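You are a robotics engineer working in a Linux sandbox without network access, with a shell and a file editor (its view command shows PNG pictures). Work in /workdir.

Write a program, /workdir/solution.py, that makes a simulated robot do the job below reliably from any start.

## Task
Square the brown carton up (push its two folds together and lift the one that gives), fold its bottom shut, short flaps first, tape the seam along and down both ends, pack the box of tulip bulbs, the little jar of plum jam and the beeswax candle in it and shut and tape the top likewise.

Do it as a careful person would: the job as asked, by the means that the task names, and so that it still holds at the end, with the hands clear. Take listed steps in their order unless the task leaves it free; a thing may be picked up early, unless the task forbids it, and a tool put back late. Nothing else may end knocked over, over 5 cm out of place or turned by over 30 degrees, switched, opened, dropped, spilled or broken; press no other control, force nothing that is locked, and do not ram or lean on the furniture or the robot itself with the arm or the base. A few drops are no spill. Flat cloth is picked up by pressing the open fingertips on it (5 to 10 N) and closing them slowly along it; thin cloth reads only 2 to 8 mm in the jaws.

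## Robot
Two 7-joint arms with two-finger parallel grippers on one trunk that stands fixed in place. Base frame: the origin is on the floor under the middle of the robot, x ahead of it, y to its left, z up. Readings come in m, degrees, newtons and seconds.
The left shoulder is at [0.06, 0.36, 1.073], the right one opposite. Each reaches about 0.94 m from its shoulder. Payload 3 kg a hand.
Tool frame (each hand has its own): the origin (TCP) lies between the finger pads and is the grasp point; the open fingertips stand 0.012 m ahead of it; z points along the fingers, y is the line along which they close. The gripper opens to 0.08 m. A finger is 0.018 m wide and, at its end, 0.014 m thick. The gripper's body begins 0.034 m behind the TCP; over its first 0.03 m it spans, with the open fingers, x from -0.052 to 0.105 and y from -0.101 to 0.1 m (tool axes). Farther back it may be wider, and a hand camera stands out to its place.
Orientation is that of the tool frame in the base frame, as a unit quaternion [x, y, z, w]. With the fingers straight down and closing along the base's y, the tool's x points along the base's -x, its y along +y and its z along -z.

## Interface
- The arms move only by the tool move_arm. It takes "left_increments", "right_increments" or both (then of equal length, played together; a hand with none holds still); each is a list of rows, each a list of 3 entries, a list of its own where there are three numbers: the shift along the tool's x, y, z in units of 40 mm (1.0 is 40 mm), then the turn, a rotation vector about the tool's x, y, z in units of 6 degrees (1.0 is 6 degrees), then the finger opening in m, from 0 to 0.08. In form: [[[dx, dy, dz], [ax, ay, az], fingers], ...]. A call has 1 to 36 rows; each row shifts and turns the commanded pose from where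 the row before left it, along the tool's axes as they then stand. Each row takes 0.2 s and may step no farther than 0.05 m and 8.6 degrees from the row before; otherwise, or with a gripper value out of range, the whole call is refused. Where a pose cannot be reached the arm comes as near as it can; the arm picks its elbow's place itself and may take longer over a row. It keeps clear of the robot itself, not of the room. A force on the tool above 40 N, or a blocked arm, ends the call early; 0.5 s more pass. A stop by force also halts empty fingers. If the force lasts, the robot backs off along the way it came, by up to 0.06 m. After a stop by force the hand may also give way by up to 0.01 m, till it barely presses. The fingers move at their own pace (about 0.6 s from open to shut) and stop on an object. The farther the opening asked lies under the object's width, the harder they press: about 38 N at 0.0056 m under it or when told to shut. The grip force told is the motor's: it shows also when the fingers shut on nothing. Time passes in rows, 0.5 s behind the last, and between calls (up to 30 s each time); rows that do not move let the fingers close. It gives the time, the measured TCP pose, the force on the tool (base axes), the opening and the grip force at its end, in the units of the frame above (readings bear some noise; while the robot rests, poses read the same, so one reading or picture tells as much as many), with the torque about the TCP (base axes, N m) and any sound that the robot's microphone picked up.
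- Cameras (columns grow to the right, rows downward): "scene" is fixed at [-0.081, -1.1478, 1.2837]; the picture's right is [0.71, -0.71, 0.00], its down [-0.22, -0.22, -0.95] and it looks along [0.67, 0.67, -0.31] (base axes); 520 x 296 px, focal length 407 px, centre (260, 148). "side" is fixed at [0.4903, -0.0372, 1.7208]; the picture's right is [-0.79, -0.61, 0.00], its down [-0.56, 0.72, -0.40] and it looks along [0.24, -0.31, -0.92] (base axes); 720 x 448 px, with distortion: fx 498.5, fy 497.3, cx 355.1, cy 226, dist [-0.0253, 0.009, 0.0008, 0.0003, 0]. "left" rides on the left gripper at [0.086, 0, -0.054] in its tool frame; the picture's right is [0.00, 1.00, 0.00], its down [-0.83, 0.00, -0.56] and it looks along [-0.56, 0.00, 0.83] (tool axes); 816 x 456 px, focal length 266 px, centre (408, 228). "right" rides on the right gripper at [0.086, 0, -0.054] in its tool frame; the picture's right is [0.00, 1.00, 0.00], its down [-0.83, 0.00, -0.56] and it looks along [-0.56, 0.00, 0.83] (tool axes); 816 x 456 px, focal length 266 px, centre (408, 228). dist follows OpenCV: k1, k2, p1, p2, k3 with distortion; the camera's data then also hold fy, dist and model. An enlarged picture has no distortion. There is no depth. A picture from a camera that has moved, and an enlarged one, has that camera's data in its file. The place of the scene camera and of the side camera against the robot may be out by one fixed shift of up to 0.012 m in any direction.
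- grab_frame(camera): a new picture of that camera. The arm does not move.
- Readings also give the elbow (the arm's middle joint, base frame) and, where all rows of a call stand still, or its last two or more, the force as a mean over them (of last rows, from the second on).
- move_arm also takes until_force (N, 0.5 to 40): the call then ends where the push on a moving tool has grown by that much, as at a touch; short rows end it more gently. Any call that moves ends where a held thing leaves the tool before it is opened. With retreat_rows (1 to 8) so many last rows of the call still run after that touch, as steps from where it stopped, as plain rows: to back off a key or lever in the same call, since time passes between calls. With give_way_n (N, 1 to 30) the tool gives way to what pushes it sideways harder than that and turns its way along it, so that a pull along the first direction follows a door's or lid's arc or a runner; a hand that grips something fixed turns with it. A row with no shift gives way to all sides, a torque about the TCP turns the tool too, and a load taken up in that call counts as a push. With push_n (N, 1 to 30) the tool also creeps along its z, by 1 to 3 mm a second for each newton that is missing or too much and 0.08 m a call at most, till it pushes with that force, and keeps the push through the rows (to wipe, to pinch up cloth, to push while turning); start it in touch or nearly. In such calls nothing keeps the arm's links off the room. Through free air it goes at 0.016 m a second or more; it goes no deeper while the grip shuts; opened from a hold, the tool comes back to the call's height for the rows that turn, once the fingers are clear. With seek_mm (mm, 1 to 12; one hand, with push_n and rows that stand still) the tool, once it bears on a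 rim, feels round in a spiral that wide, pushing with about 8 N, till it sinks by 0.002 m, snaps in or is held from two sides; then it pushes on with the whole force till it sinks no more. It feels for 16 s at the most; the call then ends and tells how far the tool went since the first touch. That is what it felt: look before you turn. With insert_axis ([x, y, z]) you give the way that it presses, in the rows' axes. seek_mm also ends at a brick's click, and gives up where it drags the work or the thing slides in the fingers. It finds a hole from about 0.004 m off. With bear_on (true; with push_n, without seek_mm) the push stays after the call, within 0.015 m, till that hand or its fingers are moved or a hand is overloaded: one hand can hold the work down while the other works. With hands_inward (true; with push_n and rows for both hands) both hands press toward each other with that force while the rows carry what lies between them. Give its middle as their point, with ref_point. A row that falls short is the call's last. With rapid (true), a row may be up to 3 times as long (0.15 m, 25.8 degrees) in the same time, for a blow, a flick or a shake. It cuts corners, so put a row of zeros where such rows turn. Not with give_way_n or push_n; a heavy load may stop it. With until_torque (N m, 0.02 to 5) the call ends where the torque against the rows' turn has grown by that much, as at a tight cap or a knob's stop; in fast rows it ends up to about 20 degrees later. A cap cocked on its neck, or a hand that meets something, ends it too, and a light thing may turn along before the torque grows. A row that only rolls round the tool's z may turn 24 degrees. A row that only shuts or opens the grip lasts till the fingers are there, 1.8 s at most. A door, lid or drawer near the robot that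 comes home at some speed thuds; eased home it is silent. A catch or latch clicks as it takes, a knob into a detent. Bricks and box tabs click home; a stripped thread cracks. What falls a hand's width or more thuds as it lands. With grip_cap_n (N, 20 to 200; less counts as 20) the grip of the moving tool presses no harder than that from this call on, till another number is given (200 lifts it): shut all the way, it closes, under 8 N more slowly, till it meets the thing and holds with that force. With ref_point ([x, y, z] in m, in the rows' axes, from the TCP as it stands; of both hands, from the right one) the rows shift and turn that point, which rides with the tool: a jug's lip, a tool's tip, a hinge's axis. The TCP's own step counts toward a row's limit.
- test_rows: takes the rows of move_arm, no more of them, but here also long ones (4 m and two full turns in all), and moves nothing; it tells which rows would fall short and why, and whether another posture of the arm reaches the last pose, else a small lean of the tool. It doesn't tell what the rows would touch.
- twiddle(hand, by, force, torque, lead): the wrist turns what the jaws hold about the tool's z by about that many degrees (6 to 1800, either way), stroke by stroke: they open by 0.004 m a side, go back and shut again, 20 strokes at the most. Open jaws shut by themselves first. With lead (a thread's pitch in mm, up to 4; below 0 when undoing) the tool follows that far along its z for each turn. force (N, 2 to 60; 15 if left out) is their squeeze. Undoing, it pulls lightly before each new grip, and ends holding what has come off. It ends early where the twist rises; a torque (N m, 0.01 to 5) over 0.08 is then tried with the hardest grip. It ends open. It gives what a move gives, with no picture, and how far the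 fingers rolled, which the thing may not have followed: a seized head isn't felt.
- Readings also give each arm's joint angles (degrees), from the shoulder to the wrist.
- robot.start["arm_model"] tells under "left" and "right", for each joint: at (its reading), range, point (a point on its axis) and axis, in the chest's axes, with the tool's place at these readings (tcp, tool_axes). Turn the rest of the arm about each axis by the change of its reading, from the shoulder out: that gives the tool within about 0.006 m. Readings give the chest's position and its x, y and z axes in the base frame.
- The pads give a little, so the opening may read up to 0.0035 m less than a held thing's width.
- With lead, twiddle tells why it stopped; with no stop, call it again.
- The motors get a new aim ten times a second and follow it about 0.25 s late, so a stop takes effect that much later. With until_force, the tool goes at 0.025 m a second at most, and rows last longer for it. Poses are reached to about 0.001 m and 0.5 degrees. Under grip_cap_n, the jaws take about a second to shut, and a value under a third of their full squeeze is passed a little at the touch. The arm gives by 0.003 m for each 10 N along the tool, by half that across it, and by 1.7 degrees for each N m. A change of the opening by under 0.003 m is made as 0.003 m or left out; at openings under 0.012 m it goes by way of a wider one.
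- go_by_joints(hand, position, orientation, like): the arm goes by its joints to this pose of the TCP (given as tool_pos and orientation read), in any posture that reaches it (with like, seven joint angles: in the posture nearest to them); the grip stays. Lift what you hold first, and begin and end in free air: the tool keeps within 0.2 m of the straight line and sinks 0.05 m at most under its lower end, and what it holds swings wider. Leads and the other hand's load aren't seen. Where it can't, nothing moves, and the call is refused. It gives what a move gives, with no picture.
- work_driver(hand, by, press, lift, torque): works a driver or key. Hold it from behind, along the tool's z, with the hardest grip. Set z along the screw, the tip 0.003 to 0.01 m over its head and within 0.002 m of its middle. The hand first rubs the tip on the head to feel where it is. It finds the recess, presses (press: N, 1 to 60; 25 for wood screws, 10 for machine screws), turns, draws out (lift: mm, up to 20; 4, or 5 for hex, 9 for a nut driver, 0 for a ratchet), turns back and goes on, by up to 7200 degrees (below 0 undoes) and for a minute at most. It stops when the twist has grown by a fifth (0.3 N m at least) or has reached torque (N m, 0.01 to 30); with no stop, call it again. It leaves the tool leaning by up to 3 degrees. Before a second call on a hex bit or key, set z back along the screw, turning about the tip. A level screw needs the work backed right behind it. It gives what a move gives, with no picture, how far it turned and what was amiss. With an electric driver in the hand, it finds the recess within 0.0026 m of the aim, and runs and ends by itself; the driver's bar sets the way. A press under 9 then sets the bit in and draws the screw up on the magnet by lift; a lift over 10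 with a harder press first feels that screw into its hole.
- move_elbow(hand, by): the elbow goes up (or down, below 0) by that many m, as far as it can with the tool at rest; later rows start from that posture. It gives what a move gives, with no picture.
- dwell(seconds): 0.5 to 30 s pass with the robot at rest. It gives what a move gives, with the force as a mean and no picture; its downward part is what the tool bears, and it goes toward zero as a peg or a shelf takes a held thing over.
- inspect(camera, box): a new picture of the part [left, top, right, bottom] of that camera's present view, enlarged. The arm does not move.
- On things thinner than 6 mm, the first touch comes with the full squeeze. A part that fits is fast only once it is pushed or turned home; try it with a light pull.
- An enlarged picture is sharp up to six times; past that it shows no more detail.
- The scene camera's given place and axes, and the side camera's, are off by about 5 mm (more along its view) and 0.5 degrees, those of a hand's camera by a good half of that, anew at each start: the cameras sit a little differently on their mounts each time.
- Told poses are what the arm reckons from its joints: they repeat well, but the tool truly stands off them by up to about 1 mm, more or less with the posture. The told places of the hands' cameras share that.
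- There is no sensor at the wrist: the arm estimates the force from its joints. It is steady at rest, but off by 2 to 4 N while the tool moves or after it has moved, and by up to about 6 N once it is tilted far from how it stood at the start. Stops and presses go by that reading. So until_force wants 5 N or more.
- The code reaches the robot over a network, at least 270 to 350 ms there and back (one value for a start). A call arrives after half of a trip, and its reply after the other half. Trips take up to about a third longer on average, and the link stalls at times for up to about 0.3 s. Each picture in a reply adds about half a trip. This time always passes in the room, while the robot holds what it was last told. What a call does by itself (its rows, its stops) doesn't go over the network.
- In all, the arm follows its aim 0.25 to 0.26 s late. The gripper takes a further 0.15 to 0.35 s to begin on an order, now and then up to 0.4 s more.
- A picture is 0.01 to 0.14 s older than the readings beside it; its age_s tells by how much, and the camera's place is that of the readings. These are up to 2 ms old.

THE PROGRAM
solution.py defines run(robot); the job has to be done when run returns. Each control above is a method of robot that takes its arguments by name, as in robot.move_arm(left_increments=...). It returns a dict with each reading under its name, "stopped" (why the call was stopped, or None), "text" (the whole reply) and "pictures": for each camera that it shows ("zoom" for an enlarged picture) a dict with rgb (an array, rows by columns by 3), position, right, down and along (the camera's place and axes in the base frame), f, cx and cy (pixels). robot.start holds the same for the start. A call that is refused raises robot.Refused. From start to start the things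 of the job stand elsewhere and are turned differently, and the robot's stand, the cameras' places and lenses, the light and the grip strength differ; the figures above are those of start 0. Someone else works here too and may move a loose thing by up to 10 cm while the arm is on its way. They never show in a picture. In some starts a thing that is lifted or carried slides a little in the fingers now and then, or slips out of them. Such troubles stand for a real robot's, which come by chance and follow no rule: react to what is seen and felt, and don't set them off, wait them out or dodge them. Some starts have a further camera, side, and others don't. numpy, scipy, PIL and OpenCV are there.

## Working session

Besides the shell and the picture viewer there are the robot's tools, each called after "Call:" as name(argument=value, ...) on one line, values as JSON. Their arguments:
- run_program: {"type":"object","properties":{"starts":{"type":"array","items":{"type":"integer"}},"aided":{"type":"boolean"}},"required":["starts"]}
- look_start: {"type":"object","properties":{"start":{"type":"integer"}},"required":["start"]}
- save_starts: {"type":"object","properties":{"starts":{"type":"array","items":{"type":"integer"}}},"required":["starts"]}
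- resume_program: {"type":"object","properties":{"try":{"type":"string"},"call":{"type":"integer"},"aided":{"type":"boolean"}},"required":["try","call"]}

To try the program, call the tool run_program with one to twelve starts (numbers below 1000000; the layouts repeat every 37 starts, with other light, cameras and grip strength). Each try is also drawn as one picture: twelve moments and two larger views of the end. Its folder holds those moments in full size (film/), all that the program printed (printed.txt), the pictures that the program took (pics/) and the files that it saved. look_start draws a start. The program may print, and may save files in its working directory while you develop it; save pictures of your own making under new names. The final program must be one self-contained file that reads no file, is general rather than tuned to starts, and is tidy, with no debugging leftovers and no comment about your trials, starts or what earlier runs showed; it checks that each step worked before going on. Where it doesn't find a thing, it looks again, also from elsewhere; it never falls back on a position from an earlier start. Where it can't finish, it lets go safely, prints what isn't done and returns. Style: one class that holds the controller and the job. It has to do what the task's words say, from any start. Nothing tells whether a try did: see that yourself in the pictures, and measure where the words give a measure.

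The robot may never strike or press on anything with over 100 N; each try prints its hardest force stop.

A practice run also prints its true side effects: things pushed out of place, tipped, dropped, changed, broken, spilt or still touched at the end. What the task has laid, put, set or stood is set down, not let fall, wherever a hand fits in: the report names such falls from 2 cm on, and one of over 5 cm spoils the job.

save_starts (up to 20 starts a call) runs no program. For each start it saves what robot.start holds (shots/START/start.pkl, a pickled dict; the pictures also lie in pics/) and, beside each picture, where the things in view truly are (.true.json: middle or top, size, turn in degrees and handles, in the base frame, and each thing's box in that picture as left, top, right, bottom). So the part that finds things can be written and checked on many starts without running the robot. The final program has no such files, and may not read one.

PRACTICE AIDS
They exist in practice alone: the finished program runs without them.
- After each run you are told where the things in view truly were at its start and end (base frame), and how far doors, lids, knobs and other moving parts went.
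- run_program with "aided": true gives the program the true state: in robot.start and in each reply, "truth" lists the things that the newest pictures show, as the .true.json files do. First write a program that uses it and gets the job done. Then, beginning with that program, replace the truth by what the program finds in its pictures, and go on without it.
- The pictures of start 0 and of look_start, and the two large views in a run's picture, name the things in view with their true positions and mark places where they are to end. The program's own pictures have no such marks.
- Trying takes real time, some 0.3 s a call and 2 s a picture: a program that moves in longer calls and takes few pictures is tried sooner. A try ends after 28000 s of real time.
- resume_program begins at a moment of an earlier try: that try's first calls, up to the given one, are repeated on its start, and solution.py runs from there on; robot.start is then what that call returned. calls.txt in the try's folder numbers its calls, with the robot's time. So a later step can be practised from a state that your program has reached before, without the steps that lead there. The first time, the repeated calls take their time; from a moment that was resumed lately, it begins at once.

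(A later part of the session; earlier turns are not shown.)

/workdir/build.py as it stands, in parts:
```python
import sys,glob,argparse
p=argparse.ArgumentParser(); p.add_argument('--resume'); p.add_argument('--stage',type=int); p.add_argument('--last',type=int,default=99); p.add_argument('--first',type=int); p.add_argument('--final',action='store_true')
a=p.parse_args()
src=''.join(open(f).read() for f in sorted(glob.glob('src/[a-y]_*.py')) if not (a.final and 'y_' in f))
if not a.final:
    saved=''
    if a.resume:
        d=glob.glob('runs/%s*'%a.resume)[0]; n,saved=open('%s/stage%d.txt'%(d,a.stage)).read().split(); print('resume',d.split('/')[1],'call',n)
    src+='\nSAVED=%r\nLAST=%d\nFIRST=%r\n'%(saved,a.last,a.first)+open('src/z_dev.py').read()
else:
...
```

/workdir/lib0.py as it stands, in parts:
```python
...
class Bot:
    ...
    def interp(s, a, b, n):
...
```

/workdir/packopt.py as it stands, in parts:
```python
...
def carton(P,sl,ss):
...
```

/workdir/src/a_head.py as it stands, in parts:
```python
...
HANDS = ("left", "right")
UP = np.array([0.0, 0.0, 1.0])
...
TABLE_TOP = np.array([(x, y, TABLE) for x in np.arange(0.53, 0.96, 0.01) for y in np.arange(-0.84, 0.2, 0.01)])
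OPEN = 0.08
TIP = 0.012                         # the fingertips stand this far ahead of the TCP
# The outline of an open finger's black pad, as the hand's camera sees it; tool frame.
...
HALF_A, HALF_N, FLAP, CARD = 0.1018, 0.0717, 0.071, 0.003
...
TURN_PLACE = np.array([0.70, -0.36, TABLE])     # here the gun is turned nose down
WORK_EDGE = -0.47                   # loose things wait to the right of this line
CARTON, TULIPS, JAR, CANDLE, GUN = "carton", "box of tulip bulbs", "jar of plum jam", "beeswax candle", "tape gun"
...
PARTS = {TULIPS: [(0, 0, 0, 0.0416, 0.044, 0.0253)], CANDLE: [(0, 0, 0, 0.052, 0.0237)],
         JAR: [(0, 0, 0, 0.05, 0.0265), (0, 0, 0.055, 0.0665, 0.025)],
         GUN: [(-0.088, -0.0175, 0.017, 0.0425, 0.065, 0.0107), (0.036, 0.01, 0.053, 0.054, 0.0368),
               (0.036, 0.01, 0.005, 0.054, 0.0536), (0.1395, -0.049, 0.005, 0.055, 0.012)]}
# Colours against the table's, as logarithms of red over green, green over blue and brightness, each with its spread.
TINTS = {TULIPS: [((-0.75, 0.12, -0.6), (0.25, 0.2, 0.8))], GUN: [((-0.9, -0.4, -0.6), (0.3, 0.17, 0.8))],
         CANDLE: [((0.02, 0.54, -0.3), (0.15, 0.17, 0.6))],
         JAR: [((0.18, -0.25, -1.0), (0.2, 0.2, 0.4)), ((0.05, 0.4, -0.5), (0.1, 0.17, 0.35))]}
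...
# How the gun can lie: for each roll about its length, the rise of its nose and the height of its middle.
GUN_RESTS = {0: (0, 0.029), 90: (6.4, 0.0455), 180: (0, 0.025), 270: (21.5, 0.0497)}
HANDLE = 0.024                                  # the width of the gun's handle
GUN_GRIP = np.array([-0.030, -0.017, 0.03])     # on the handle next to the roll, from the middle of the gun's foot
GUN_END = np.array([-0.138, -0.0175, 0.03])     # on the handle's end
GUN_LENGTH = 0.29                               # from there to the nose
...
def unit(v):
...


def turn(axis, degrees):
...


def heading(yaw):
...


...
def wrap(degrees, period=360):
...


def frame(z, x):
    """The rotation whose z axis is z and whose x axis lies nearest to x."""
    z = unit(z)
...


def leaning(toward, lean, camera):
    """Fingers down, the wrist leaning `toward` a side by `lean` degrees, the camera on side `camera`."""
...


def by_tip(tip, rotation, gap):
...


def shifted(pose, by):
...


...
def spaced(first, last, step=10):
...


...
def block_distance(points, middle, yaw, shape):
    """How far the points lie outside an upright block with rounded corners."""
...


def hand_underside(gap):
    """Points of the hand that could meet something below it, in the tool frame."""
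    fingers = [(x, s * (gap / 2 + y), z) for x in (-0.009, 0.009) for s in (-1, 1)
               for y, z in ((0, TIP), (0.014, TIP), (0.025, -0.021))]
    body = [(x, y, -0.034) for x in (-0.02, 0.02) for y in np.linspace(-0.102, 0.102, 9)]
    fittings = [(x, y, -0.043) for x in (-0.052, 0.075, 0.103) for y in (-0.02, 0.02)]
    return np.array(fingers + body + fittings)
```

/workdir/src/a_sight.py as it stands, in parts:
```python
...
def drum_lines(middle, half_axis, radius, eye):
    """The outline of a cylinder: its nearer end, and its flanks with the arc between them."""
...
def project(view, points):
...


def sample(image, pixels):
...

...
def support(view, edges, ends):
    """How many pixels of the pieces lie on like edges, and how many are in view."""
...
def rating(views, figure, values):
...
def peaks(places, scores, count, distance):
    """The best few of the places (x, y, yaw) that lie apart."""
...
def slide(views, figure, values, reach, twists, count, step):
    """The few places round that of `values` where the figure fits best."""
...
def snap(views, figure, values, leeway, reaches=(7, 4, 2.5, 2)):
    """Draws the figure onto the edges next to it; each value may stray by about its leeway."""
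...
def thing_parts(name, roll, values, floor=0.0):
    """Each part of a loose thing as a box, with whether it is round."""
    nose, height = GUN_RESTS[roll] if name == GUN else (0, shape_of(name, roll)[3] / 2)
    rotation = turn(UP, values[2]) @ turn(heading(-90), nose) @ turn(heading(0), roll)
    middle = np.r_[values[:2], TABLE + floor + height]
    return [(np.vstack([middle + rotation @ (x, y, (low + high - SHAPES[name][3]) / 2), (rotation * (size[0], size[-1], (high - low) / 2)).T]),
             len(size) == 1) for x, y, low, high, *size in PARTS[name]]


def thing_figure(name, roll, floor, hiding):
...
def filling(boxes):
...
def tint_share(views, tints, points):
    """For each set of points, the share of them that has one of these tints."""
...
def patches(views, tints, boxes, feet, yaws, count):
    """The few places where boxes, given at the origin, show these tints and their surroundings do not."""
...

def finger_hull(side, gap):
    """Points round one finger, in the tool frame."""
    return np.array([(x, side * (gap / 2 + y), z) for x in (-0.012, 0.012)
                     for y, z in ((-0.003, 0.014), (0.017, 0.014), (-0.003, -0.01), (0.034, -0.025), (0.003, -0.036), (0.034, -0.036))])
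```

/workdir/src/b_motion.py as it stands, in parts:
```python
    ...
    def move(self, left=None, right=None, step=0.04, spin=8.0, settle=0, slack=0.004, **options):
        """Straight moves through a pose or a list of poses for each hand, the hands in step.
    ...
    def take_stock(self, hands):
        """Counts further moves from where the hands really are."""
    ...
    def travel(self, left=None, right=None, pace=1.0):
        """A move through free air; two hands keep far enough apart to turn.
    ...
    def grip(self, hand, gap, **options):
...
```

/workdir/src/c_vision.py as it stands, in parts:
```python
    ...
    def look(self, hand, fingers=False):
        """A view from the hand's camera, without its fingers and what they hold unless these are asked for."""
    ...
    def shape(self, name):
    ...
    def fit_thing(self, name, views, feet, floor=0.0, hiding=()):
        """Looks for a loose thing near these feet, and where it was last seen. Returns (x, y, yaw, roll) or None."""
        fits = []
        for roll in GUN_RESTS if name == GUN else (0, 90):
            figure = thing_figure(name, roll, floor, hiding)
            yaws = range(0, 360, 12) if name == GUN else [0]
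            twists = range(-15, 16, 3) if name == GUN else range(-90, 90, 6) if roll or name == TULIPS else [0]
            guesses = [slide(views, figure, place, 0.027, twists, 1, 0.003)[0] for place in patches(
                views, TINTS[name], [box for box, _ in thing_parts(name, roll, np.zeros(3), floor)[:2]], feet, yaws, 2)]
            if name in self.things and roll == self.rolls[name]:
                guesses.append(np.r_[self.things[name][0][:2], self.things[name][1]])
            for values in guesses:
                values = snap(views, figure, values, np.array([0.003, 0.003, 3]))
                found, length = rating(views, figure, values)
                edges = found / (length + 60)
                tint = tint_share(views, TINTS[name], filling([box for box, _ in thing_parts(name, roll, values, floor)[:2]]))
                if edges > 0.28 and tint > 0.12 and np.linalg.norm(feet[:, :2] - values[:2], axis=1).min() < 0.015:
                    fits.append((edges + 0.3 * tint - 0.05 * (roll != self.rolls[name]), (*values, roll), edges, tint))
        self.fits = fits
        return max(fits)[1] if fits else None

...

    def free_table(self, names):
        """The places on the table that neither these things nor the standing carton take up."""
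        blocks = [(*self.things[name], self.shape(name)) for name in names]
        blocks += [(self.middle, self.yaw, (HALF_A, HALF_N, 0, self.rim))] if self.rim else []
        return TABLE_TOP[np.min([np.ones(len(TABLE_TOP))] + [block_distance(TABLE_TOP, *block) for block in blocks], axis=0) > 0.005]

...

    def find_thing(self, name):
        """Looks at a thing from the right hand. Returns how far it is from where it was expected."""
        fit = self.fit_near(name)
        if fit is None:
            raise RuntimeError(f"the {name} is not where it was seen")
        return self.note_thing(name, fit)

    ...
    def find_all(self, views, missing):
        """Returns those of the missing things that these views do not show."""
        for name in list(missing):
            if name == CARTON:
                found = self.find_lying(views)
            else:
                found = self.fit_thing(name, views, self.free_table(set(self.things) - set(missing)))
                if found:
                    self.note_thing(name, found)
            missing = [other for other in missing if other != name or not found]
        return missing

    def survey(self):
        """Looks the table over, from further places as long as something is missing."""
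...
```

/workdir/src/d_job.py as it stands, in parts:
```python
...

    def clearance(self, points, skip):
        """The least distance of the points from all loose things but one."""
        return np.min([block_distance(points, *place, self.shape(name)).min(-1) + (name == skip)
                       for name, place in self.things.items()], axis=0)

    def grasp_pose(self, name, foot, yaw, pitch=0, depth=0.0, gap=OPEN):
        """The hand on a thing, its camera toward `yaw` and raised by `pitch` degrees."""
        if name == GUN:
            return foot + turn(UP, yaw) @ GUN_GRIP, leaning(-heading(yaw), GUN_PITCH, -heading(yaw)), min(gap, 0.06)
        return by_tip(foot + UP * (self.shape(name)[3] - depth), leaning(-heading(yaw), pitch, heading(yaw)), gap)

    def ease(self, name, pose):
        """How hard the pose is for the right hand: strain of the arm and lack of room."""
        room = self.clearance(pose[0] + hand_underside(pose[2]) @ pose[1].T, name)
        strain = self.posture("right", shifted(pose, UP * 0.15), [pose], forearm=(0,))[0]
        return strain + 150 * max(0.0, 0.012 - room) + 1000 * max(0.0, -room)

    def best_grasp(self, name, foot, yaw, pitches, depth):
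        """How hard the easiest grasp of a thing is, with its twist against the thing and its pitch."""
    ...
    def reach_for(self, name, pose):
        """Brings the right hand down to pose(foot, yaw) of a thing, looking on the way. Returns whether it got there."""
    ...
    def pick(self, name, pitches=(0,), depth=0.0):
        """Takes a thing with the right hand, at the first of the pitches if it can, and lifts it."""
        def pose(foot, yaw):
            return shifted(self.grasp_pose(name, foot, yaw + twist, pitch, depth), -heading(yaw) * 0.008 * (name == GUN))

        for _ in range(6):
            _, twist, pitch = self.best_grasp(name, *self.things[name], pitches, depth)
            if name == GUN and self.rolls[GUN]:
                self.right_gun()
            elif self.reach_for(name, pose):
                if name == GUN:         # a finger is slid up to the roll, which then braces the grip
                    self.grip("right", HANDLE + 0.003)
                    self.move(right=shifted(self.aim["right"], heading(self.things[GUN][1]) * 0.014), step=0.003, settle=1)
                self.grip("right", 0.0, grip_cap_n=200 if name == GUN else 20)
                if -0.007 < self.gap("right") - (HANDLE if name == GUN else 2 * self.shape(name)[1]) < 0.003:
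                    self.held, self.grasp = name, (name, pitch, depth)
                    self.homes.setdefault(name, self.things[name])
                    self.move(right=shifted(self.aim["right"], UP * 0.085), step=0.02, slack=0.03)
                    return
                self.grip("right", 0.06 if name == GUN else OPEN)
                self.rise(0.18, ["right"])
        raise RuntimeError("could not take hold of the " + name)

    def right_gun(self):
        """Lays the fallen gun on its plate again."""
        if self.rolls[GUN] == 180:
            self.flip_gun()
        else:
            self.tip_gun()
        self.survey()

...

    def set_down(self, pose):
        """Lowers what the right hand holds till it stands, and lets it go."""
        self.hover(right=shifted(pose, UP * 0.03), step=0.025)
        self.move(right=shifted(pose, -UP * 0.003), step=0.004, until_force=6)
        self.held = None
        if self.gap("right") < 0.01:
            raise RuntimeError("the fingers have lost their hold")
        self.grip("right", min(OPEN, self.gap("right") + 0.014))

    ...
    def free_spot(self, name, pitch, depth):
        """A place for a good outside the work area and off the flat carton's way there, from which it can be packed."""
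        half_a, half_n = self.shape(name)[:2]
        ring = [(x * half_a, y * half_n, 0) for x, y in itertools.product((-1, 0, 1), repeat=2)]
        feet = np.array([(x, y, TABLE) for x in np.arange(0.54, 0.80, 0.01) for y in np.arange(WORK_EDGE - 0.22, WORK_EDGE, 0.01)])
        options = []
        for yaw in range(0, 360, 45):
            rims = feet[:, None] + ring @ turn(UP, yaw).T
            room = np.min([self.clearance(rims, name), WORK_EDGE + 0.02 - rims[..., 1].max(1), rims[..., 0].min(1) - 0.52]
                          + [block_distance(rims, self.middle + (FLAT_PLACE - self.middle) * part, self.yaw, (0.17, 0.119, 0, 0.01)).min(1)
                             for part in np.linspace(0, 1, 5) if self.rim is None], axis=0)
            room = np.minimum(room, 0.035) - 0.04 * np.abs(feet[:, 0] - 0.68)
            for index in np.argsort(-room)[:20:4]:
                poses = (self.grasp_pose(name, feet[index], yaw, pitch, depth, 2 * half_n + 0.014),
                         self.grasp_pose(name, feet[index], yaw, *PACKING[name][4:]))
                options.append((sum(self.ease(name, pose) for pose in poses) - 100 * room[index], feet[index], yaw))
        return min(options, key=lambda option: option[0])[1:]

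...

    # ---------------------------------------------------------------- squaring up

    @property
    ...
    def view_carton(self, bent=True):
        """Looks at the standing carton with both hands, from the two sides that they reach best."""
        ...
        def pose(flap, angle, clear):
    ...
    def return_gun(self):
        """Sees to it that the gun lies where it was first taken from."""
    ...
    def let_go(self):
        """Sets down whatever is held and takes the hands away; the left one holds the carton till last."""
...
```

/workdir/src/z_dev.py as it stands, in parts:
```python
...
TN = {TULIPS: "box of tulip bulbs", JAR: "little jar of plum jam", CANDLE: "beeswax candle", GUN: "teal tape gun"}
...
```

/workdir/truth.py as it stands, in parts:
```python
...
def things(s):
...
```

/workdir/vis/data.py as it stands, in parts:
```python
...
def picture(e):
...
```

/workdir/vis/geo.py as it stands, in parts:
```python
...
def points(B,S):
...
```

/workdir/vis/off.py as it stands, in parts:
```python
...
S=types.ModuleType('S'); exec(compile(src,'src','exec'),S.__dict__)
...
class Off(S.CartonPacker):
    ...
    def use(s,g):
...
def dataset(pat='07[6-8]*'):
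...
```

View /workdir/tmp/m.png

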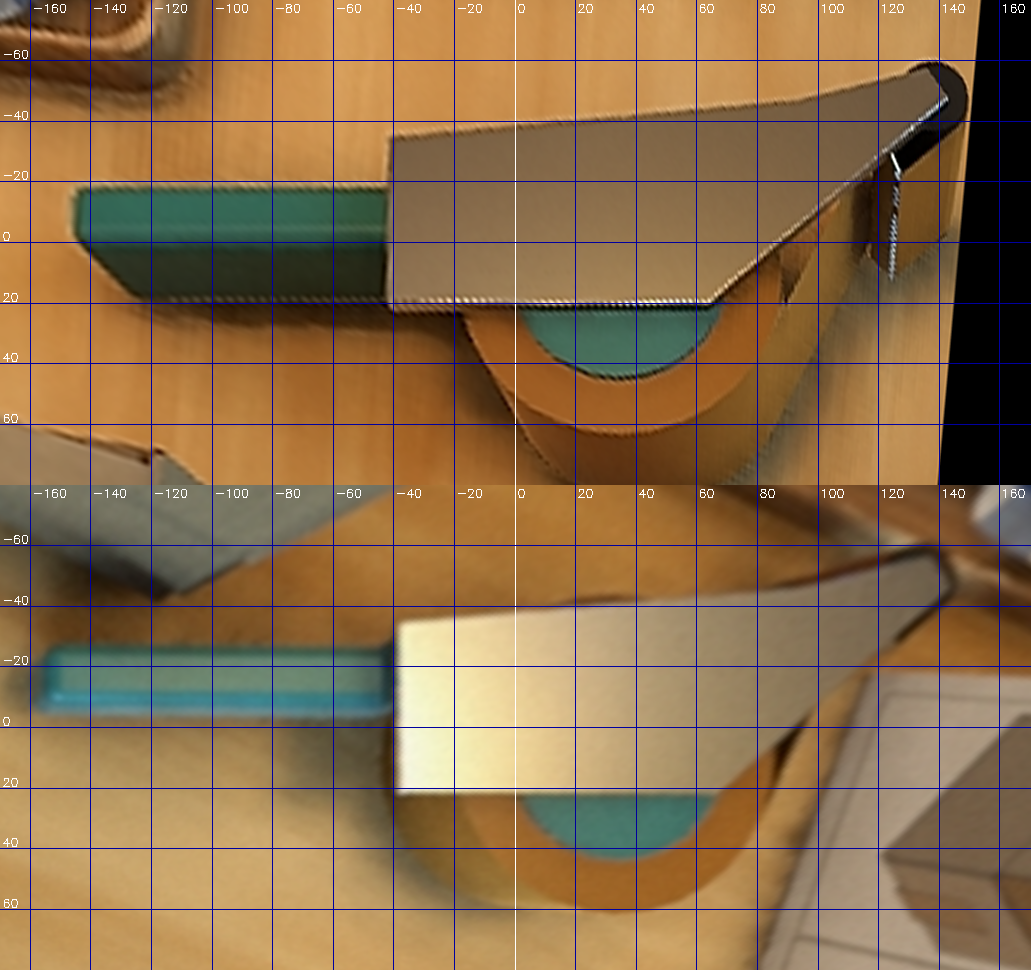

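```bash
cd /workdir && python3 - <<'E'
def sub(f,a,b):
    s=open(f).read(); assert s.count(a)==1,(f,a,s.count(a)); open(f,'w').write(s.replace(a,b))
sub('src/a_head.py','180: (0, 0.025)','180: (4, 0.027)')
sub('src/a_head.py','''# Colours against''','''PLATE = (0.0125, -0.009, 0.057, 0.058, 0.0525, 0.03)    # face down, the gun looks mirrored, with this on top
# Colours against''')
sub('src/a_sight.py','''@ turn(heading(0), roll)
''','''@ (np.diag([1, -1, 1]) if roll == 180 else turn(heading(0), roll))
''')
sub('src/a_sight.py','''*size in PARTS[name]]''','''*size in PARTS[name] + [PLATE] * (roll == 180)]''')
E
cd vis && cat > t_things.py <<'E'
from off import *
import sys
from multiprocessing import Pool
def one(job):
    run,i,name=job; g=D[run][i]; b=Off(); b.use(g)
    for e in g:
        if e.get('mount'): b.mount[e['cam']]=np.array(e['mount'])
    t=g[0]['T'].get(TN[name]); 
    if not t: return ''
    b.things.pop(name,None)
    feet=b.free_table(set(b.things)); views=[b.look(e['cam']) for e in g]
    fit=b.fit_thing(name,views,feet); o='%s #%d %s %s tilt%s: '%(run,g[0]['n'],g[0]['who'][0],name[:8],t['tilt'])
    if fit: 
        f=max(b.fits); o+='roll%d e%.2f t%.2f err%s %.0f'%(fit[3],f[2],f[3],np.round((np.array(fit[:2])-t['centre'][:2])*1000),wrap(fit[2]-t['yaw']))
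        o+=' | 2nd '+' '.join('r%d:%.2f'%(x[1][3],x[0]) for x in sorted(b.fits)[::-1][:4])
    return o
D=dataset(sys.argv[1]); name=[n for n in TN if sys.argv[2] in n][0]; lo,hi=int(sys.argv[3]),int(sys.argv[4])
jobs=[(r,i,name) for r,G in D.items() for i,g in enumerate(G) if lo<=g[0]['n']<=hi and g[0]['who'][-1] in('survey','find_carton')and len(g)==2]
with Pool(8) as p:
    for o in p.map(one,jobs): 
        if o: print(o)
E
nproc; sed -i 's/if edges > 0.28 and tint/if edges > 0.2 and tint/' ../src/c_vision.py; export OMP_NUM_THREADS=1; python3 t_things.py '087_start2[034]' gun 190 208; python3 t_things.py 087_start19 jar 0 25;  python3 t_things.py 085_start14 gun 395 406
```

```text
2
087_start20 #192 attempt tape gun tilt174: 
087_start20 #195 attempt tape gun tilt174: roll180 e0.33 t0.16 err[21. 28.] -4 | 2nd r180:0.33 r180:0.33
087_start20 #198 attempt tape gun tilt174: roll180 e0.32 t0.29 err[25. 33.] -5 | 2nd r180:0.36
087_start20 #204 view_carton tape gun tilt174: roll180 e0.43 t0.29 err[26. 36.] -6 | 2nd r180:0.47
087_start20 #207 attempt tape gun tilt174: roll180 e0.20 t0.18 err[27. 37.] -7 | 2nd r180:0.21
087_start23 #192 attempt tape gun tilt176: roll0 e0.21 t0.16 err[ 28. -56.] -142 | 2nd r0:0.26
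087_start23 #195 attempt tape gun tilt176: roll180 e0.43 t0.13 err[ 1. -1.] 0 | 2nd r180:0.42
087_start23 #198 attempt tape gun tilt176: roll180 e0.34 t0.15 err[-0. -2.] 1 | 2nd r180:0.34
087_start23 #204 view_carton tape gun tilt176: roll180 e0.43 t0.16 err[1. 2.] 0 | 2nd r180:0.43
087_start23 #207 attempt tape gun tilt176: roll0 e0.23 t0.14 err[ 28. -53.] -138 | 2nd r0:0.27
087_start24 #190 attempt tape gun tilt176: roll180 e0.33 t0.32 err[-1. -2.] 0 | 2nd r180:0.38
087_start24 #196 view_carton tape gun tilt176: roll180 e0.40 t0.15 err[-1.  1.] 0 | 2nd r180:0.39 r180:0.39
087_start24 #199 attempt tape gun tilt176: roll180 e0.20 t0.22 err[ 0. -2.] 0 | 2nd r180:0.22
087_start24 #202 attempt tape gun tilt176: 
087_start24 #205 attempt tape gun tilt176: roll180 e0.32 t0.33 err[-1. -2.] 0 | 2nd r180:0.37
087_start19 #5 attempt jar of p tilt0: 
087_start19 #8 attempt jar of p tilt0: 
087_start19 #11 attempt jar of p tilt0: roll90 e0.21 t0.28 err[ 60. 538.] 48 | 2nd r90:0.25
087_start19 #17 attempt jar of p tilt0: 
087_start19 #20 attempt jar of p tilt0: 
087_start19 #23 attempt jar of p tilt0: roll90 e0.22 t0.29 err[ 60. 537.] 52 | 2nd r90:0.25
085_start14 #397 view_carton tape gun tilt0: roll0 e0.23 t0.17 err[164. 318.] 39 | 2nd r0:0.28
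085_start14 #401 attempt tape gun tilt0: 
085_start14 #404 attempt tape gun tilt0: roll0 e0.25 t0.19 err[216. 364.] -171 | 2nd r0:0.30 r180:0.26
```

```bash
cd /workdir/vis && sed -i 's/if edges > 0.2 and tint > 0.12/if edges > 0.28 and tint > 0.1/' ../src/c_vision.py && cat > t2.py <<'E'
from off import *
run='087_start19'; G=dataset(run)[run]; ims=[]
for g in G:
    if g[0]['n'] in (5,8,11):
        b=Off(); b.use(g)
        for e in g: b.mount[e['cam']]=np.array(e['mount'])
        views=[b.look(e['cam']) for e in g]; v=np.array([0.69,-0.595,0]); fig=S.thing_figure(S.JAR,0,0,())
        v2=S.snap(views,fig,v,np.array([.003,.003,3])); f,l=S.rating(views,fig,v2)
        pts=S.filling([x for x,_ in S.thing_parts(S.JAR,0,v2)[:2]])
        print(g[0]['n'],v2*1000,'e%.2f L%.0f'%(f/(l+60),l),'tint %.2f'%S.tint_share(views,S.TINTS[S.JAR],pts), [np.round(x,3) for x in S.patches(views,S.TINTS[S.JAR],[x for x,_ in S.thing_parts(S.JAR,0,np.zeros(3))[:2]],b.free_table([]),[0],3)])
        u=S.project(views[1],np.array([0.69,-0.595,0.80])).astype(int); print(u)
        if 60<u[1]<400:
            print(np.round(S.sample(views[1].tints,S.project(views[1],pts))[::4]*100).astype(int).tolist())
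            ims.append(cv2.resize(picture(g[1])['rgb'][u[1]-60:u[1]+60,u[0]-80:u[0]+80],None,fx=3,fy=3))
cv2.imwrite('/workdir/tmp/m.png',np.hstack(ims)[...,::-1])
E
rm -f ../tmp/m.png; OMP_NUM_THREADS=1 python3 t2.py
```

```text
5 [ 689.1 -593.9    0. ] e0.37 L749 tint 0.28 [array([0.9, 0.2, 0. ]), array([ 0.8, -0.8,  0. ]), array([ 0.7, -0.8,  0. ])]
[360 217]
[[-14, -33, -13], [5, -19, -36], [25, 8, -106], [8, 18, -57], [29, 19, -84], [11, 21, -56], [6, 12, -60], [18, 33, -55], [14, 25, -66]]
8 [ 690.3 -593.6    0. ] e0.33 L383 tint 0.10 [array([0.8, 0.2, 0. ]), array([0.9, 0.2, 0. ]), array([0.8, 0.1, 0. ])]
[228  10]
11 [ 688.5 -593.3    0. ] e0.44 L351 tint 0.20 [array([ 0.7, -0.1,  0. ]), array([0.8, 0.2, 0. ]), array([ 0.7, -0.7,  0. ])]
[439 219]
[[-15, -37, -1], [12, -9, -40], [4, 56, -21], [11, 6, -19], [-9, -8, 9], [-8, 48, -10], [19, 45, -32], [-9, -40, 20], [9, 55, -24]]
```

View /workdir/tmp/m.png

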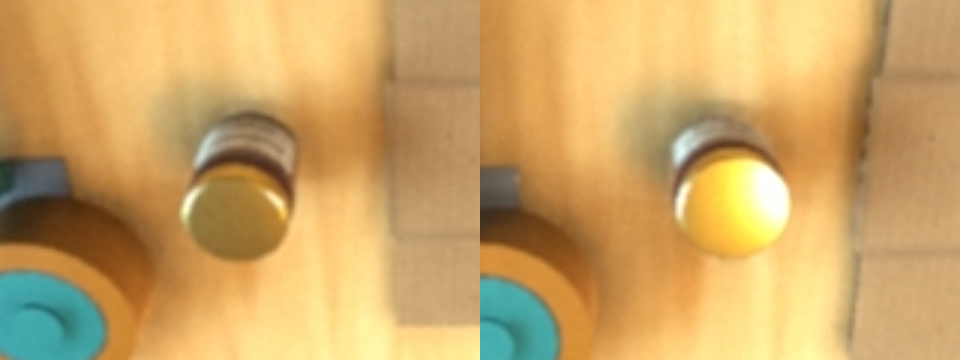

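```bash
cd /workdir/vis && cat > t3.py <<'E'
from off import *
import sys
D=dataset('0[78]*')
rows=[]
for run,G in D.items():
    seen=0
    for g in G:
        if g[0]['who'][-1]!='survey' or len(g)!=2 or g[0]['rim'] is not None or g[0]['n']>12: continue
        b=Off(); b.use(g)
        for e in g:
            if e.get('mount'): b.mount[e['cam']]=np.array(e['mount'])
        views=[b.look(e['cam']) for e in g]
        T={}
        for h in G[:8][::-1]: T.update(h[0]['T'])
        T.update(g[0]['T'])
        rows.append((run,g[0]['n'],views,T))
print(len(rows))
def rank(name,tints):
    out=[]
    for run,n,views,T in rows:
        t=T.get(TN[name])
        if not t: continue
        yaws=range(0,360,12) if name==S.GUN else [0]
        P=S.patches(views,tints,[x for x,_ in S.thing_parts(name,0,np.zeros(3))[:2]],S.TABLE_TOP,yaws,8)
        r=[i for i,p in enumerate(P) if np.linalg.norm(p[:2]-t['centre'][:2])<0.025]
        out.append(r[0] if r else 9)
    return ''.join(map(str,out))
print(' '.join(r[0][-2:].strip('t')+'#%d'%r[1] for r in rows))
for name in (S.TULIPS,S.CANDLE,S.JAR): print(name[:6],rank(name,S.TINTS[name]))
J=S.TINTS[S.JAR]
for tints in (J+[((-0.12,-0.35,-0.1),(0.1,0.12,0.3))], [J[0],((0.05,0.35,-0.5),(0.12,0.22,0.4)),((-0.12,-0.35,-0.1),(0.1,0.12,0.3))],[J[0],((0.05,0.35,-0.5),(0.12,0.22,0.4))]):
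    print('jar   ',rank(S.JAR,tints))
E
OMP_NUM_THREADS=1 python3 t3.py
```

```text
17
12#5 13#4 5#5 8#5 14#5 15#5 16#5 17#4 18#4 5#5 19#5 19#8 19#11 20#5 22#5 23#4 24#5
box of 00000000020901000
beeswa 00000100000000000
jar of 00000000009990000
jar    10423575649999045
jar    10523933259997033
jar    00901900099990000
```

```bash
cd /workdir/vis && cat > t4.py <<'E'
exec(open('t3.py').read().split('def rank')[0])
def scores(name,views,tints,feet,yaw=0):
    boxes=[x for x,_ in S.thing_parts(name,0,np.zeros(3))[:2]]
    ring = np.array([boxes[0][0] + S.unit(way) * (np.abs(boxes[0][1:] @ S.unit(way)).sum() + 0.012) for way in map(S.heading, range(0, 360, 45))]); ring[:, 2] = S.TABLE
    inner,outer=[S.tint_share(views,tints,p+feet[:,None]*(1,1,0)) for p in (S.filling(boxes),ring)]
    wood=S.tint_share(views,[((0,0,-0.1),(0.1,0.12,0.4))],ring+feet[:,None]*(1,1,0))
    return inner,outer,wood
for name in (S.TULIPS,S.CANDLE,S.JAR):
  R=[[],[],[],[]]
  for run,n,views,T in rows:
    t=T.get(TN[name]); F=S.TABLE_TOP
    if not t: continue
    i,o,w=scores(name,views,S.TINTS[name],F); pl=F*(1,1,0)
    for k,sc in enumerate((i-0.7*o,(i-0.7*o)*w,i-1.5*o,(i-0.7*o)*(0.2+w))):
        P=S.peaks(pl,sc,40,0.04); r=[j for j,p in enumerate(P) if np.linalg.norm(p[:2]-t['centre'][:2])<0.025]; R[k].append(r[0] if r else 99)
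  for r in R: print(name[:6],*['%2d'%x for x in r])
E
OMP_NUM_THREADS=1 python3 t4.py
```

```text
17
box of  0  0  0  0  0  0  0  0  0  2  0 99  0  1  0  0  0
box of  0  0  0  1  0  0  9  0  0  0  0 99  0  1  0  1  0
box of  0  0  4  0  0  0  0  0  0  3  0 99  0  0  0  0  0
box of  0  0  0  1  0  0  0  0  0  0  0 99  0  1  0  1  0
beeswa  0  0  0  0  0  1  0  0  0  0  0  0  0  0  0  0  0
beeswa  0  0  0  0  1  0  0  0  0  0  0  0  0  0  0  0  0
beeswa  0  0  0 99  1  1  1  0  0  0  0  0  1  0 99  0  0
beeswa  0  0  0  0  0  0  0  0  0  0  0  0  0  0  0  0  0
jar of  0  0  0  0  0  0  0  0  0  0 99 99  8  0  0  0  0
jar of  0  0  0  0  0 20  0  3  0  0  8 99  5  4  1  0  0
jar of  5  2  1  0  4  0  3  6  0  1 99 36  1  1  1  1  0
jar of  0  0  0  0  0 18  0  2  0  0 12 99  4  1  0  0  0
```

```bash
cd /workdir/vis && cat > t5.py <<'E'
exec(open('t4.py').read().split('for name in')[0].replace("exec(open('t3.py').read().split('def rank')[0])","exec(open('t3.py').read().split('def rank')[0])"))
for name in (S.CANDLE,S.JAR):
  R=[[],[],[],[]]
  for run,n,views,T in rows:
    t=T.get(TN[name]); F=S.TABLE_TOP
    if not t: continue
    i,o,w=scores(name,views,S.TINTS[name],F); pl=F*(1,1,0)
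    box=S.thing_parts(name,0,np.zeros(3))[-1][0]
    circle=S.drum_lines(box[0],box[3],np.linalg.norm(box[1]),np.array([1,0,9.]))[:28]
    f,l=sum(S.support(v,v.coarse,circle+pl[:,None,None]) for v in views); e=f/(l+60)
    c=i-0.7*o
    for k,sc in enumerate((e,c+e,c+2*e,e*(i+0.1))):
        P=S.peaks(pl,sc,40,0.04); r=[j for j,p in enumerate(P) if np.linalg.norm(p[:2]-t['centre'][:2])<0.025]; R[k].append(r[0] if r else 99)
  for r in R: print(name[:6],*['%2d'%x for x in r])
E
OMP_NUM_THREADS=1 python3 t5.py
```

```text
17
beeswa  0  0  0  0  0  0  0  0  0  0  0  0  0  0  0  0  0
beeswa  0  0  0  0  0  0  0  0  0  0  0  0  0  0  0  0  0
beeswa  0  0  0  0  0  0  0  0  0  0  0  0  0  0  0  0  0
beeswa  0  0  0  0  0  0  0  0  0  0  0  0  0  0  0  0  0
jar of  0  0  0  0  0  0  0  0  0  0  0 99  0  0  0  0  0
jar of  0  0  0  0  0  0  0  0  0  0  0 33  0  0  0  0  0
jar of  0  0  0  0  0  0  0  0  0  0  0 99  0  0  0  0  0
jar of  0  0  0  0  0  0  0  0  0  0  0  9  0  0  0  0  0
```

```bash
cd /workdir && python3 - <<'E'
def sub(f,a,b):
    s=open(f).read(); assert s.count(a)==1,(f,a,s.count(a)); open(f,'w').write(s.replace(a,b))
sub('src/a_sight.py','''def finger_hull''','''def circles(views, box, feet, count):
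    """The few places where the round top of a part, given at the origin, shows."""
    places, top = feet * (1, 1, 0), drum_lines(box[0], box[3], np.linalg.norm(box[1]), np.ones(3))[:28]
    found, length = sum(support(view, view.coarse, top + places[:, None, None]) for view in views)
    return peaks(places, found / (length + 60), count, 0.04)


def finger_hull''')
sub('src/c_vision.py','''            guesses = [slide(views, figure, place, 0.027, twists, 1, 0.003)[0] for place in patches(
                views, TINTS[name], [box for box, _ in thing_parts(name, roll, np.zeros(3), floor)[:2]], feet, yaws, 2)]
''','''            boxes = [box for box, _ in thing_parts(name, roll, np.zeros(3), floor)[:2]]
            places = patches(views, TINTS[name], boxes, feet, yaws, 2 + 2 * (name != GUN and len(feet) > 1000))
            places += circles(views, boxes[-1], feet, 2) if len(twists) == 1 else []
            guesses = [slide(views, figure, place, 0.027, twists, 1, 0.003)[0] for place in places]
''')
E
cd vis; cat > t6.py <<'E'
exec(open('t3.py').read().split('def rank')[0])
from multiprocessing import Pool
def one(k):
    run,n,views,T=rows[k]; o='%s#%d'%(run[-5:],n)
    for name in (S.TULIPS,S.CANDLE,S.JAR):
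        t=T.get(TN[name]); b=Off()
        if not t: continue
        g=T.get('teal tape gun'); b.things={S.GUN:(np.r_[g['centre'][:2],.77],g['yaw'])} if g else {}
        F=b.free_table(set(b.things)); c=np.array(t['centre'][:2])
        t0=time.time(); fit=b.fit_thing(name,views,F); dt=time.time()-t0
        o+=' | %s '%name[:3]+('%.0fmm r%d e%.2f t%.2f'%(1000*np.linalg.norm(fit[:2]-c),fit[3],*max(b.fits)[2:]) if fit else 'NONE')
        fit=b.fit_thing(name,views,F[np.linalg.norm(F[:,:2]-c,axis=1)>0.08])
        if fit:
            near=min(T,key=lambda k: np.linalg.norm(np.array(T[k].get('centre',[9,9]))[:2]-fit[:2]))
            o+=' FALSE[%s r%d e%.2f t%.2f]'%(near[:8],fit[3],*max(b.fits)[2:])
    return o+' %.1fs'%dt
with Pool(2) as p: print('\n'.join(p.map(one,range(len(rows)))))
E
OMP_NUM_THREADS=1 python3 t6.py
```

```text
17
art12#5 | box 1mm r0 e0.61 t0.37 | bee 1mm r0 e0.64 t0.49 | jar 1mm r0 e0.44 t0.39 1.6s
art13#4 | box 2mm r0 e0.54 t0.38 | bee 2mm r0 e0.61 t0.50 | jar 3mm r0 e0.47 t0.42 1.5s
tart5#5 | box 1mm r0 e0.56 t0.38 | bee 3mm r0 e0.59 t0.50 | jar 3mm r0 e0.44 t0.39 1.5s
tart8#5 | box 1mm r0 e0.58 t0.39 | bee 1mm r0 e0.62 t0.48 | jar 5mm r0 e0.41 t0.45 FALSE[beeswax  r0 e0.29 t0.29] 1.6s
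art14#5 | box 1mm r0 e0.56 t0.33 | bee 1mm r0 e0.60 t0.53 | jar 1mm r0 e0.44 t0.39 FALSE[beeswax  r0 e0.31 t0.36] 1.6s
art15#5 | box 4mm r0 e0.58 t0.37 | bee 4mm r0 e0.62 t0.55 | jar 5mm r0 e0.43 t0.36 FALSE[beeswax  r0 e0.29 t0.33] 1.6s
art16#5 | box 1mm r0 e0.59 t0.33 | bee 2mm r0 e0.60 t0.50 FALSE[little j r90 e0.36 t0.13] | jar 5mm r0 e0.42 t0.46 FALSE[beeswax  r0 e0.30 t0.34] 1.5s
art17#4 | box 3mm r0 e0.40 t0.32 | bee 8mm r0 e0.51 t0.51 | jar 2mm r0 e0.46 t0.40 1.5s
art18#4 | box 3mm r0 e0.61 t0.39 | bee 4mm r0 e0.60 t0.53 | jar 3mm r0 e0.45 t0.42 1.6s
tart5#5 | box 1mm r0 e0.56 t0.38 | bee 3mm r0 e0.59 t0.50 | jar 3mm r0 e0.45 t0.39 1.5s
art19#5 | box 2mm r0 e0.53 t0.28 | bee 3mm r0 e0.61 t0.51 | jar 3mm r0 e0.38 t0.27 1.6s
art19#8 | box NONE | bee 2mm r0 e0.48 t0.58 | jar NONE 1.5s
art19#11 | box 4mm r0 e0.57 t0.41 | bee 4mm r0 e0.59 t0.56 FALSE[little j r0 e0.36 t0.32] | jar 3mm r0 e0.47 t0.22 FALSE[beeswax  r0 e0.31 t0.39] 1.5s
art20#5 | box 0mm r0 e0.60 t0.36 | bee 1mm r0 e0.65 t0.54 | jar 1mm r0 e0.47 t0.41 1.6s
art22#5 | box 1mm r0 e0.50 t0.33 | bee 1mm r0 e0.60 t0.52 | jar 1mm r0 e0.47 t0.39 1.5s
art23#4 | box 1mm r0 e0.60 t0.34 | bee 2mm r0 e0.66 t0.54 | jar 1mm r0 e0.45 t0.40 FALSE[beeswax  r0 e0.29 t0.35] 1.5s
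art24#5 | box 1mm r0 e0.58 t0.33 | bee 2mm r0 e0.63 t0.51 | jar 2mm r0 e0.43 t0.41 FALSE[beeswax  r0 e0.30 t0.34] 1.5s
```

```bash
cd /workdir && python3 - <<'E'
def sub(f,a,b):
    s=open(f).read(); assert s.count(a)==1,(f,a,s.count(a)); open(f,'w').write(s.replace(a,b))
def between(f,a,b,new):
    s=open(f).read(); i=s.index(a); j=s.index(b,i); open(f,'w').write(s[:i]+new+s[j:])
J='src/d_job.py'; V='src/c_vision.py'; H='src/a_head.py'
sub(H,'''    return np.array(fingers + body + fittings)''','''    wrist = [heading(yaw) * 0.055 + UP * z for yaw in range(0, 360, 45) for z in (-0.12, -0.19, -0.26)]
    return np.array(fingers + body + fittings + wrist)''')
sub(H,'''TIP = 0.012 ''','''TOO_HARD = 3                        # poses rated harder than this are out of reach or lack room
TIP = 0.012 ''')
between(J,'    def clearance','    def grasp_pose','''    def clearance(self, points, *skipped):
        """How far each point lies from the standing carton and from the loose things that are not skipped."""
        blocks = [(*place, self.shape(name)) for name, place in self.things.items() if name not in skipped]
        blocks += [(self.middle, self.yaw, (HALF_A, HALF_N, 0, self.rim + 0.05))] if self.rim else []
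        return np.min([np.ones(points.shape[:-1])] + [block_distance(points, *block) for block in blocks], axis=0)

''')
sub(J,'''@ pose[1].T, name)
''','''@ pose[1].T, name).min()
''')
sub(J,'self.clearance(rims, name), WORK','self.clearance(rims, name).min(1), WORK')
between(V,'    def free_table','    def find_thing','''    def free_table(self, *missing):
        """The places on the table where the missing things could stand."""
        return TABLE_TOP[self.clearance(TABLE_TOP, *missing) > 0.005]

    def fit_near(self, name):
        feet = self.free_table(name)
        return self.fit_thing(name, [self.look("right")], feet[np.linalg.norm(feet - self.things[name][0], axis=1) < 0.13])

''')
sub(V,'self.free_table(set(self.things) - set(missing))','self.free_table(*missing)')
sub(J,'''            _, twist, pitch = self.best_grasp(name, *self.things[name], pitches, depth)
            if name == GUN and self.rolls[GUN]:
                self.right_gun()''','''            hardness, twist, pitch = self.best_grasp(name, *self.things[name], pitches, depth)
            if name == GUN and (self.rolls[GUN] or hardness > TOO_HARD):
                self.recover_gun()''')
between(J,'    def right_gun','    def set_down','')
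sub(J,'''    # ---------------------------------------------------------------- squaring up
''','''    # ---------------------------------------------------------------- a fallen gun

    def recover_gun(self):
        """Lays the gun on its plate again, or drags it into the open where the hand cannot get at it."""
        roll = self.rolls[GUN]
        grasps = [partial(self.on_end, twist) for twist in (0, 180)] if roll == 180 else [
            partial(self.astride_roll, twist, lean) for twist in (0, 180) for lean in (0, -15, 15)]
        hardness, grasp = min(((self.ease(GUN, grasp(*self.things[GUN])), grasp) for grasp in grasps), key=lambda option: option[0])
        if roll == 0 or hardness > TOO_HARD:
            self.drag_gun()
        elif self.reach_for(GUN, grasp):
            (self.flip_gun if roll == 180 else self.tip_gun)(grasp)
        self.survey()

    def hub(self, foot, yaw):
        return thing_parts(GUN, self.rolls[GUN], np.r_[foot[:2], yaw])[2][0][0]

    def astride_roll(self, twist, lean, foot, yaw):
        return by_tip(self.hub(foot, yaw) + UP * 0.026, leaning(heading(yaw), lean, heading(yaw + twist)), OPEN)

    @staticmethod
    def on_end(twist, foot, yaw):
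        return foot + turn(UP, yaw) @ GUN_END, frame(-UP, heading(yaw + twist)), 0.05

    def drag_gun(self):
        """Presses the fingertips on the gun's roll and draws it to the free spot beside the carton."""
        def over_roll(toward, lean, camera, foot, yaw):
            height = (0.0536 if self.rolls[GUN] % 180 else 0.028) + 0.009 * np.sin(np.radians(lean)) + 0.008
            return by_tip(self.hub(foot, yaw) + UP * height, leaning(heading(toward), lean, heading(toward + camera)), 0.015)

        def way(toward, lean, camera):
            foot, yaw = self.things[GUN]
            twist, away = np.clip(wrap(-yaw, 180), -70, 70), TURN_PLACE + (0.03, -0.01, 0) - foot
            reach = min(1.0, 0.1 / np.linalg.norm(away)) if foot[1] < WORK_EDGE else 1.0
            return [over_roll(toward + twist * part, lean * (1 - part), camera, foot + away * part, yaw + twist * part)
                    for part in np.linspace(0, reach, 7)]

        choice = min(itertools.product((180, 225, 135), (15, 35), (0, 180)), key=lambda choice: sum(self.ease(GUN, pose) for pose in way(*choice)[::3]))
        if self.reach_for(GUN, partial(over_roll, *choice)):
            poses = way(*choice)
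            self.move(right=shifted(poses[0], -UP * 0.02), step=0.003, until_force=7)
            sunk = self.aim["right"][0] - poses[0][0] - UP * 0.003
            self.move(right=[shifted(pose, sunk) for pose in poses], step=0.01, spin=4)

    def tip_gun(self, grasp):
        """Carries the gun that stands on its edge to the free spot and leans it over, so that it settles on its plate."""
        def leant(yaw):
            way = heading(yaw + self.rolls[GUN])
            edge, tilt = TURN_PLACE - way * 0.045, turn(np.cross(UP, way), 36)
            position, rotation, _ = grasp(edge - way * 0.025, yaw)
            return edge + tilt @ (position - edge), tilt @ rotation, 0.0

        yaw = min((0, 180), key=lambda yaw: self.ease(GUN, leant(yaw)))
        self.grip("right", 0.0, grip_cap_n=40)
        self.move(right=shifted(self.aim["right"], UP * 0.1), step=0.02, slack=0.05)
        self.travel(right=[shifted(leant(yaw), UP * 0.11), leant(yaw)], pace=0.6)
        self.set_down(leant(yaw))
        self.move(right=(self.aim["right"][0] + heading(yaw + self.rolls[GUN]) * 0.04 + UP * 0.02, self.aim["right"][1], OPEN), step=0.005)

    def flip_gun(self, grasp):
        """Lifts the gun that lies face down by its handle's end till it hangs, and lays it down the other way round."""
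        def laying(angle):
            tilt = np.radians(angle)
            point = TURN_PLACE + GUN_END * (1, -1, 1.2) + GUN_LENGTH * np.array([1.15 * (1 - np.sin(tilt)), 0, np.cos(tilt)])
            return point, leaning(heading(180), np.interp(angle, [50, 85], [30, 0]), -heading(grasp.args[0])), 0.0

        self.grip("right", 0.0, grip_cap_n=20)
        self.move(right=shifted(self.aim["right"], UP * (GUN_LENGTH + 0.04)), step=0.015, slack=0.05)
        self.travel(right=[shifted(laying(10), UP * 0.04), laying(90)], pace=0.5)
        self.move(right=[laying(angle) for angle in spaced(10, 90)], step=0.012, spin=4)
        self.grip("right", 0.05)

    # ---------------------------------------------------------------- squaring up
''')
sub(H,'''GUN_END = np.array([-0.138, -0.0175, 0.03])     # on the handle's end''','''GUN_END = np.array([-0.138, 0.0175, 0.021])     # on the handle's end when it lies face down''')
E
sed -i 's/b.free_table(set(b.things))/b.free_table()/' vis/t_things.py vis/t6.py
python3 - <<'E'
s=open('/workdir/src/y_probe.py').read()
open('/workdir/tmp/y_probe_drop.py','w').write(s)
open('/workdir/src/y_probe.py','w').write('''
    def steps(self):
        def step():
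            self.take_stock(HANDS)
            self.view_carton()
            self.survey()
            self.return_gun()
        def first():
            self.state = self.robot.dwell(seconds=0.5)
            self.take_stock(HANDS)
            self.let_go()
        return [("x", first), ("recover", step)]
''')
E
for n in 20 22 23 24; do grep -B1 -A2 DROP runs/087_start$n/log.txt | cut -c1-60; done; ls runs/087_start23/
```

```text
   err right [ 1.4 -0.1 -0.1] 0.37 deg [-12.7, 20.7, -3.7, 9
DROP out 1.57
FAILED (see printed) [-10.5, -29.8, 17.2, 142.7, 9.2, 66.0, 
#155 t-1 attempt>let_go
   err right [ 0.5 -0.2  0.4] 0.24 deg [-18.6, 24.3, 8.9, 91
DROP out 2.07
FAILED (see printed) [-9.3, -29.2, 16.0, 142.2, 8.6, 66.5, 1
#141 t-1 attempt>let_go
   err right [ 0.6 -1.2  1.1] 0.51 deg [-15.9, 21.2, 0.8, 95
DROP out 1.51
FAILED (see printed) [-10.3, -29.5, 17.1, 142.5, 8.9, 66.3, 
#140 t-1 attempt>let_go
   err right [-0.3 -0.7  0.9] 0.26 deg [-12.1, 21.1, -3.1, 9
DROP out 1.49
FAILED (see printed) [-7.8, -29.2, 14.8, 142.3, 7.8, 66.6, 2
#132 t-1 attempt>let_go
calls.txt
film
film.png
groups.pkl
log.txt
looks.jsonl
pics
printed.txt
solution.py
stage0.txt
stage1.txt
stage2.txt
stage3.txt
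stage4.txt
stage5.txt
stage6.txt
stage7.txt
```

```bash
cd /workdir && sed -i 's/            self.take_stock(HANDS)\n            self.let_go()//' src/y_probe.py && sed -i 's/            self.state = self.robot.dwell(seconds=0.5)/            self.homes.setdefault(GUN, self.things[GUN])\n            self.state = self.robot.dwell(seconds=0.5)/' src/y_probe.py && python3 build.py --resume 087_start23 --stage 7 --first 0
```

```text
resume 087_start23 call 127
```

Call:
resume_program(try="087_start23", call=139, aided=true)

```text
start 23: the program ran to its end; ended at 821 s after 130 calls; force stops 0; side effects: none; picture: runs/088_start23/film.png
truly, at the start (base frame, m): brown carton middle [0.729, -0.228, 0.772], turned -67.0 degrees; box of tulip bulbs middle [0.601, 0.005, 0.791], turned -70.0 degrees; brown carton inside top [0.69, -0.245, 0.843], turned -67.0 degrees; little jar of plum jam middle [0.726, -0.522, 0.804], turned -94.0 degrees; beeswax candle middle [0.699, -0.039, 0.797], turned -84.0 degrees; brown carton left bottom flap middle [0.643, -0.232, 0.778], turned to 0.0 degrees (shut 90.0, open 0.0); brown carton front bottom flap middle [0.652, -0.261, 0.772], turned to 0.0 degrees (shut 90.0, open 0.0); brown carton back bottom flap middle [0.707, -0.39, 0.781], turned to 0.0 degrees (shut 90.0, open 0.0); brown carton right bottom flap middle [0.722, -0.416, 0.774], turned to -0.0 degrees (shut 90.0, open 0.0)
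truly, at the end (base frame, m): brown carton middle [0.564, -0.156, 0.889], turned -6.0 degrees; box of tulip bulbs middle [0.599, -0.53, 0.791], turned -180.0 degrees; brown carton inside top [0.571, -0.084, 0.931], turned -6.0 degrees; little jar of plum jam middle [0.726, -0.522, 0.804], turned -94.0 degrees; beeswax candle middle [0.579, -0.66, 0.797], turned 156.0 degrees; brown carton front bottom flap middle [0.566, -0.127, 0.959], turned to 52.8 degrees (shut 90.0, open 0.0); brown carton back bottom flap middle [0.582, -0.039, 0.962], turned to 46.2 degrees (shut 90.0, open 0.0); brown carton back wall middle [0.585, -0.013, 0.889], turned to 92.8 degrees (shut 90.0, open 0.0); brown carton left bottom flap middle [0.508, -0.079, 0.934], turned to 88.7 degrees (shut 90.0, open 0.0); brown carton left wall middle [0.473, -0.074, 0.889], turned to 87.2 degrees (shut 90.0, open 0.0); brown carton right bottom flap middle [0.64, -0.09, 0.934], turned to 88.5 degrees (shut 90.0, open 0.0); brown carton front top flap middle [0.564, -0.155, 0.805], turned to 0.8 degrees (shut 90.0, open 0.0)
truly, parts that move: brown carton left bottom flap turns from 90 (shut) to 0 (open) degrees: 0 at the start, 0 to 130.6 on the way, 88.7 at the end; brown carton front bottom flap turns from 90 (shut) to 0 (open) degrees: 0 at the start, -0.1 to 90.5 on the way, 52.8 at the end; brown carton back bottom flap turns from 90 (shut) to 0 (open) degrees: 0 at the start, -5.2 to 90.3 on the way, 46.2 at the end; brown carton right bottom flap turns from 90 (shut) to 0 (open) degrees: -0 at the start, -0 to 137.2 on the way, 88.5 at the end; brown carton left wall turns from 90 (shut) to 0 (open) degrees: 2 at the start, 2 to 135 on the way, 87.2 at the end; brown carton left top flap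 turns from 90 (shut) to 0 (open) degrees: 0 at the start, 0 to 0.1 on the way, 0.1 at the end; brown carton back wall turns from 90 (shut) to 0 (open) degrees: 178 at the start, 45 to 178 on the way, 92.8 at the end; brown carton right wall turns from 90 (shut) to 0 (open) degrees: 2 at the start, 2 to 135 on the way, 87.2 at the end
Trying to recover: the tape gun is not where it was seen
Trying to recover: the tape gun is not where it was seen
```

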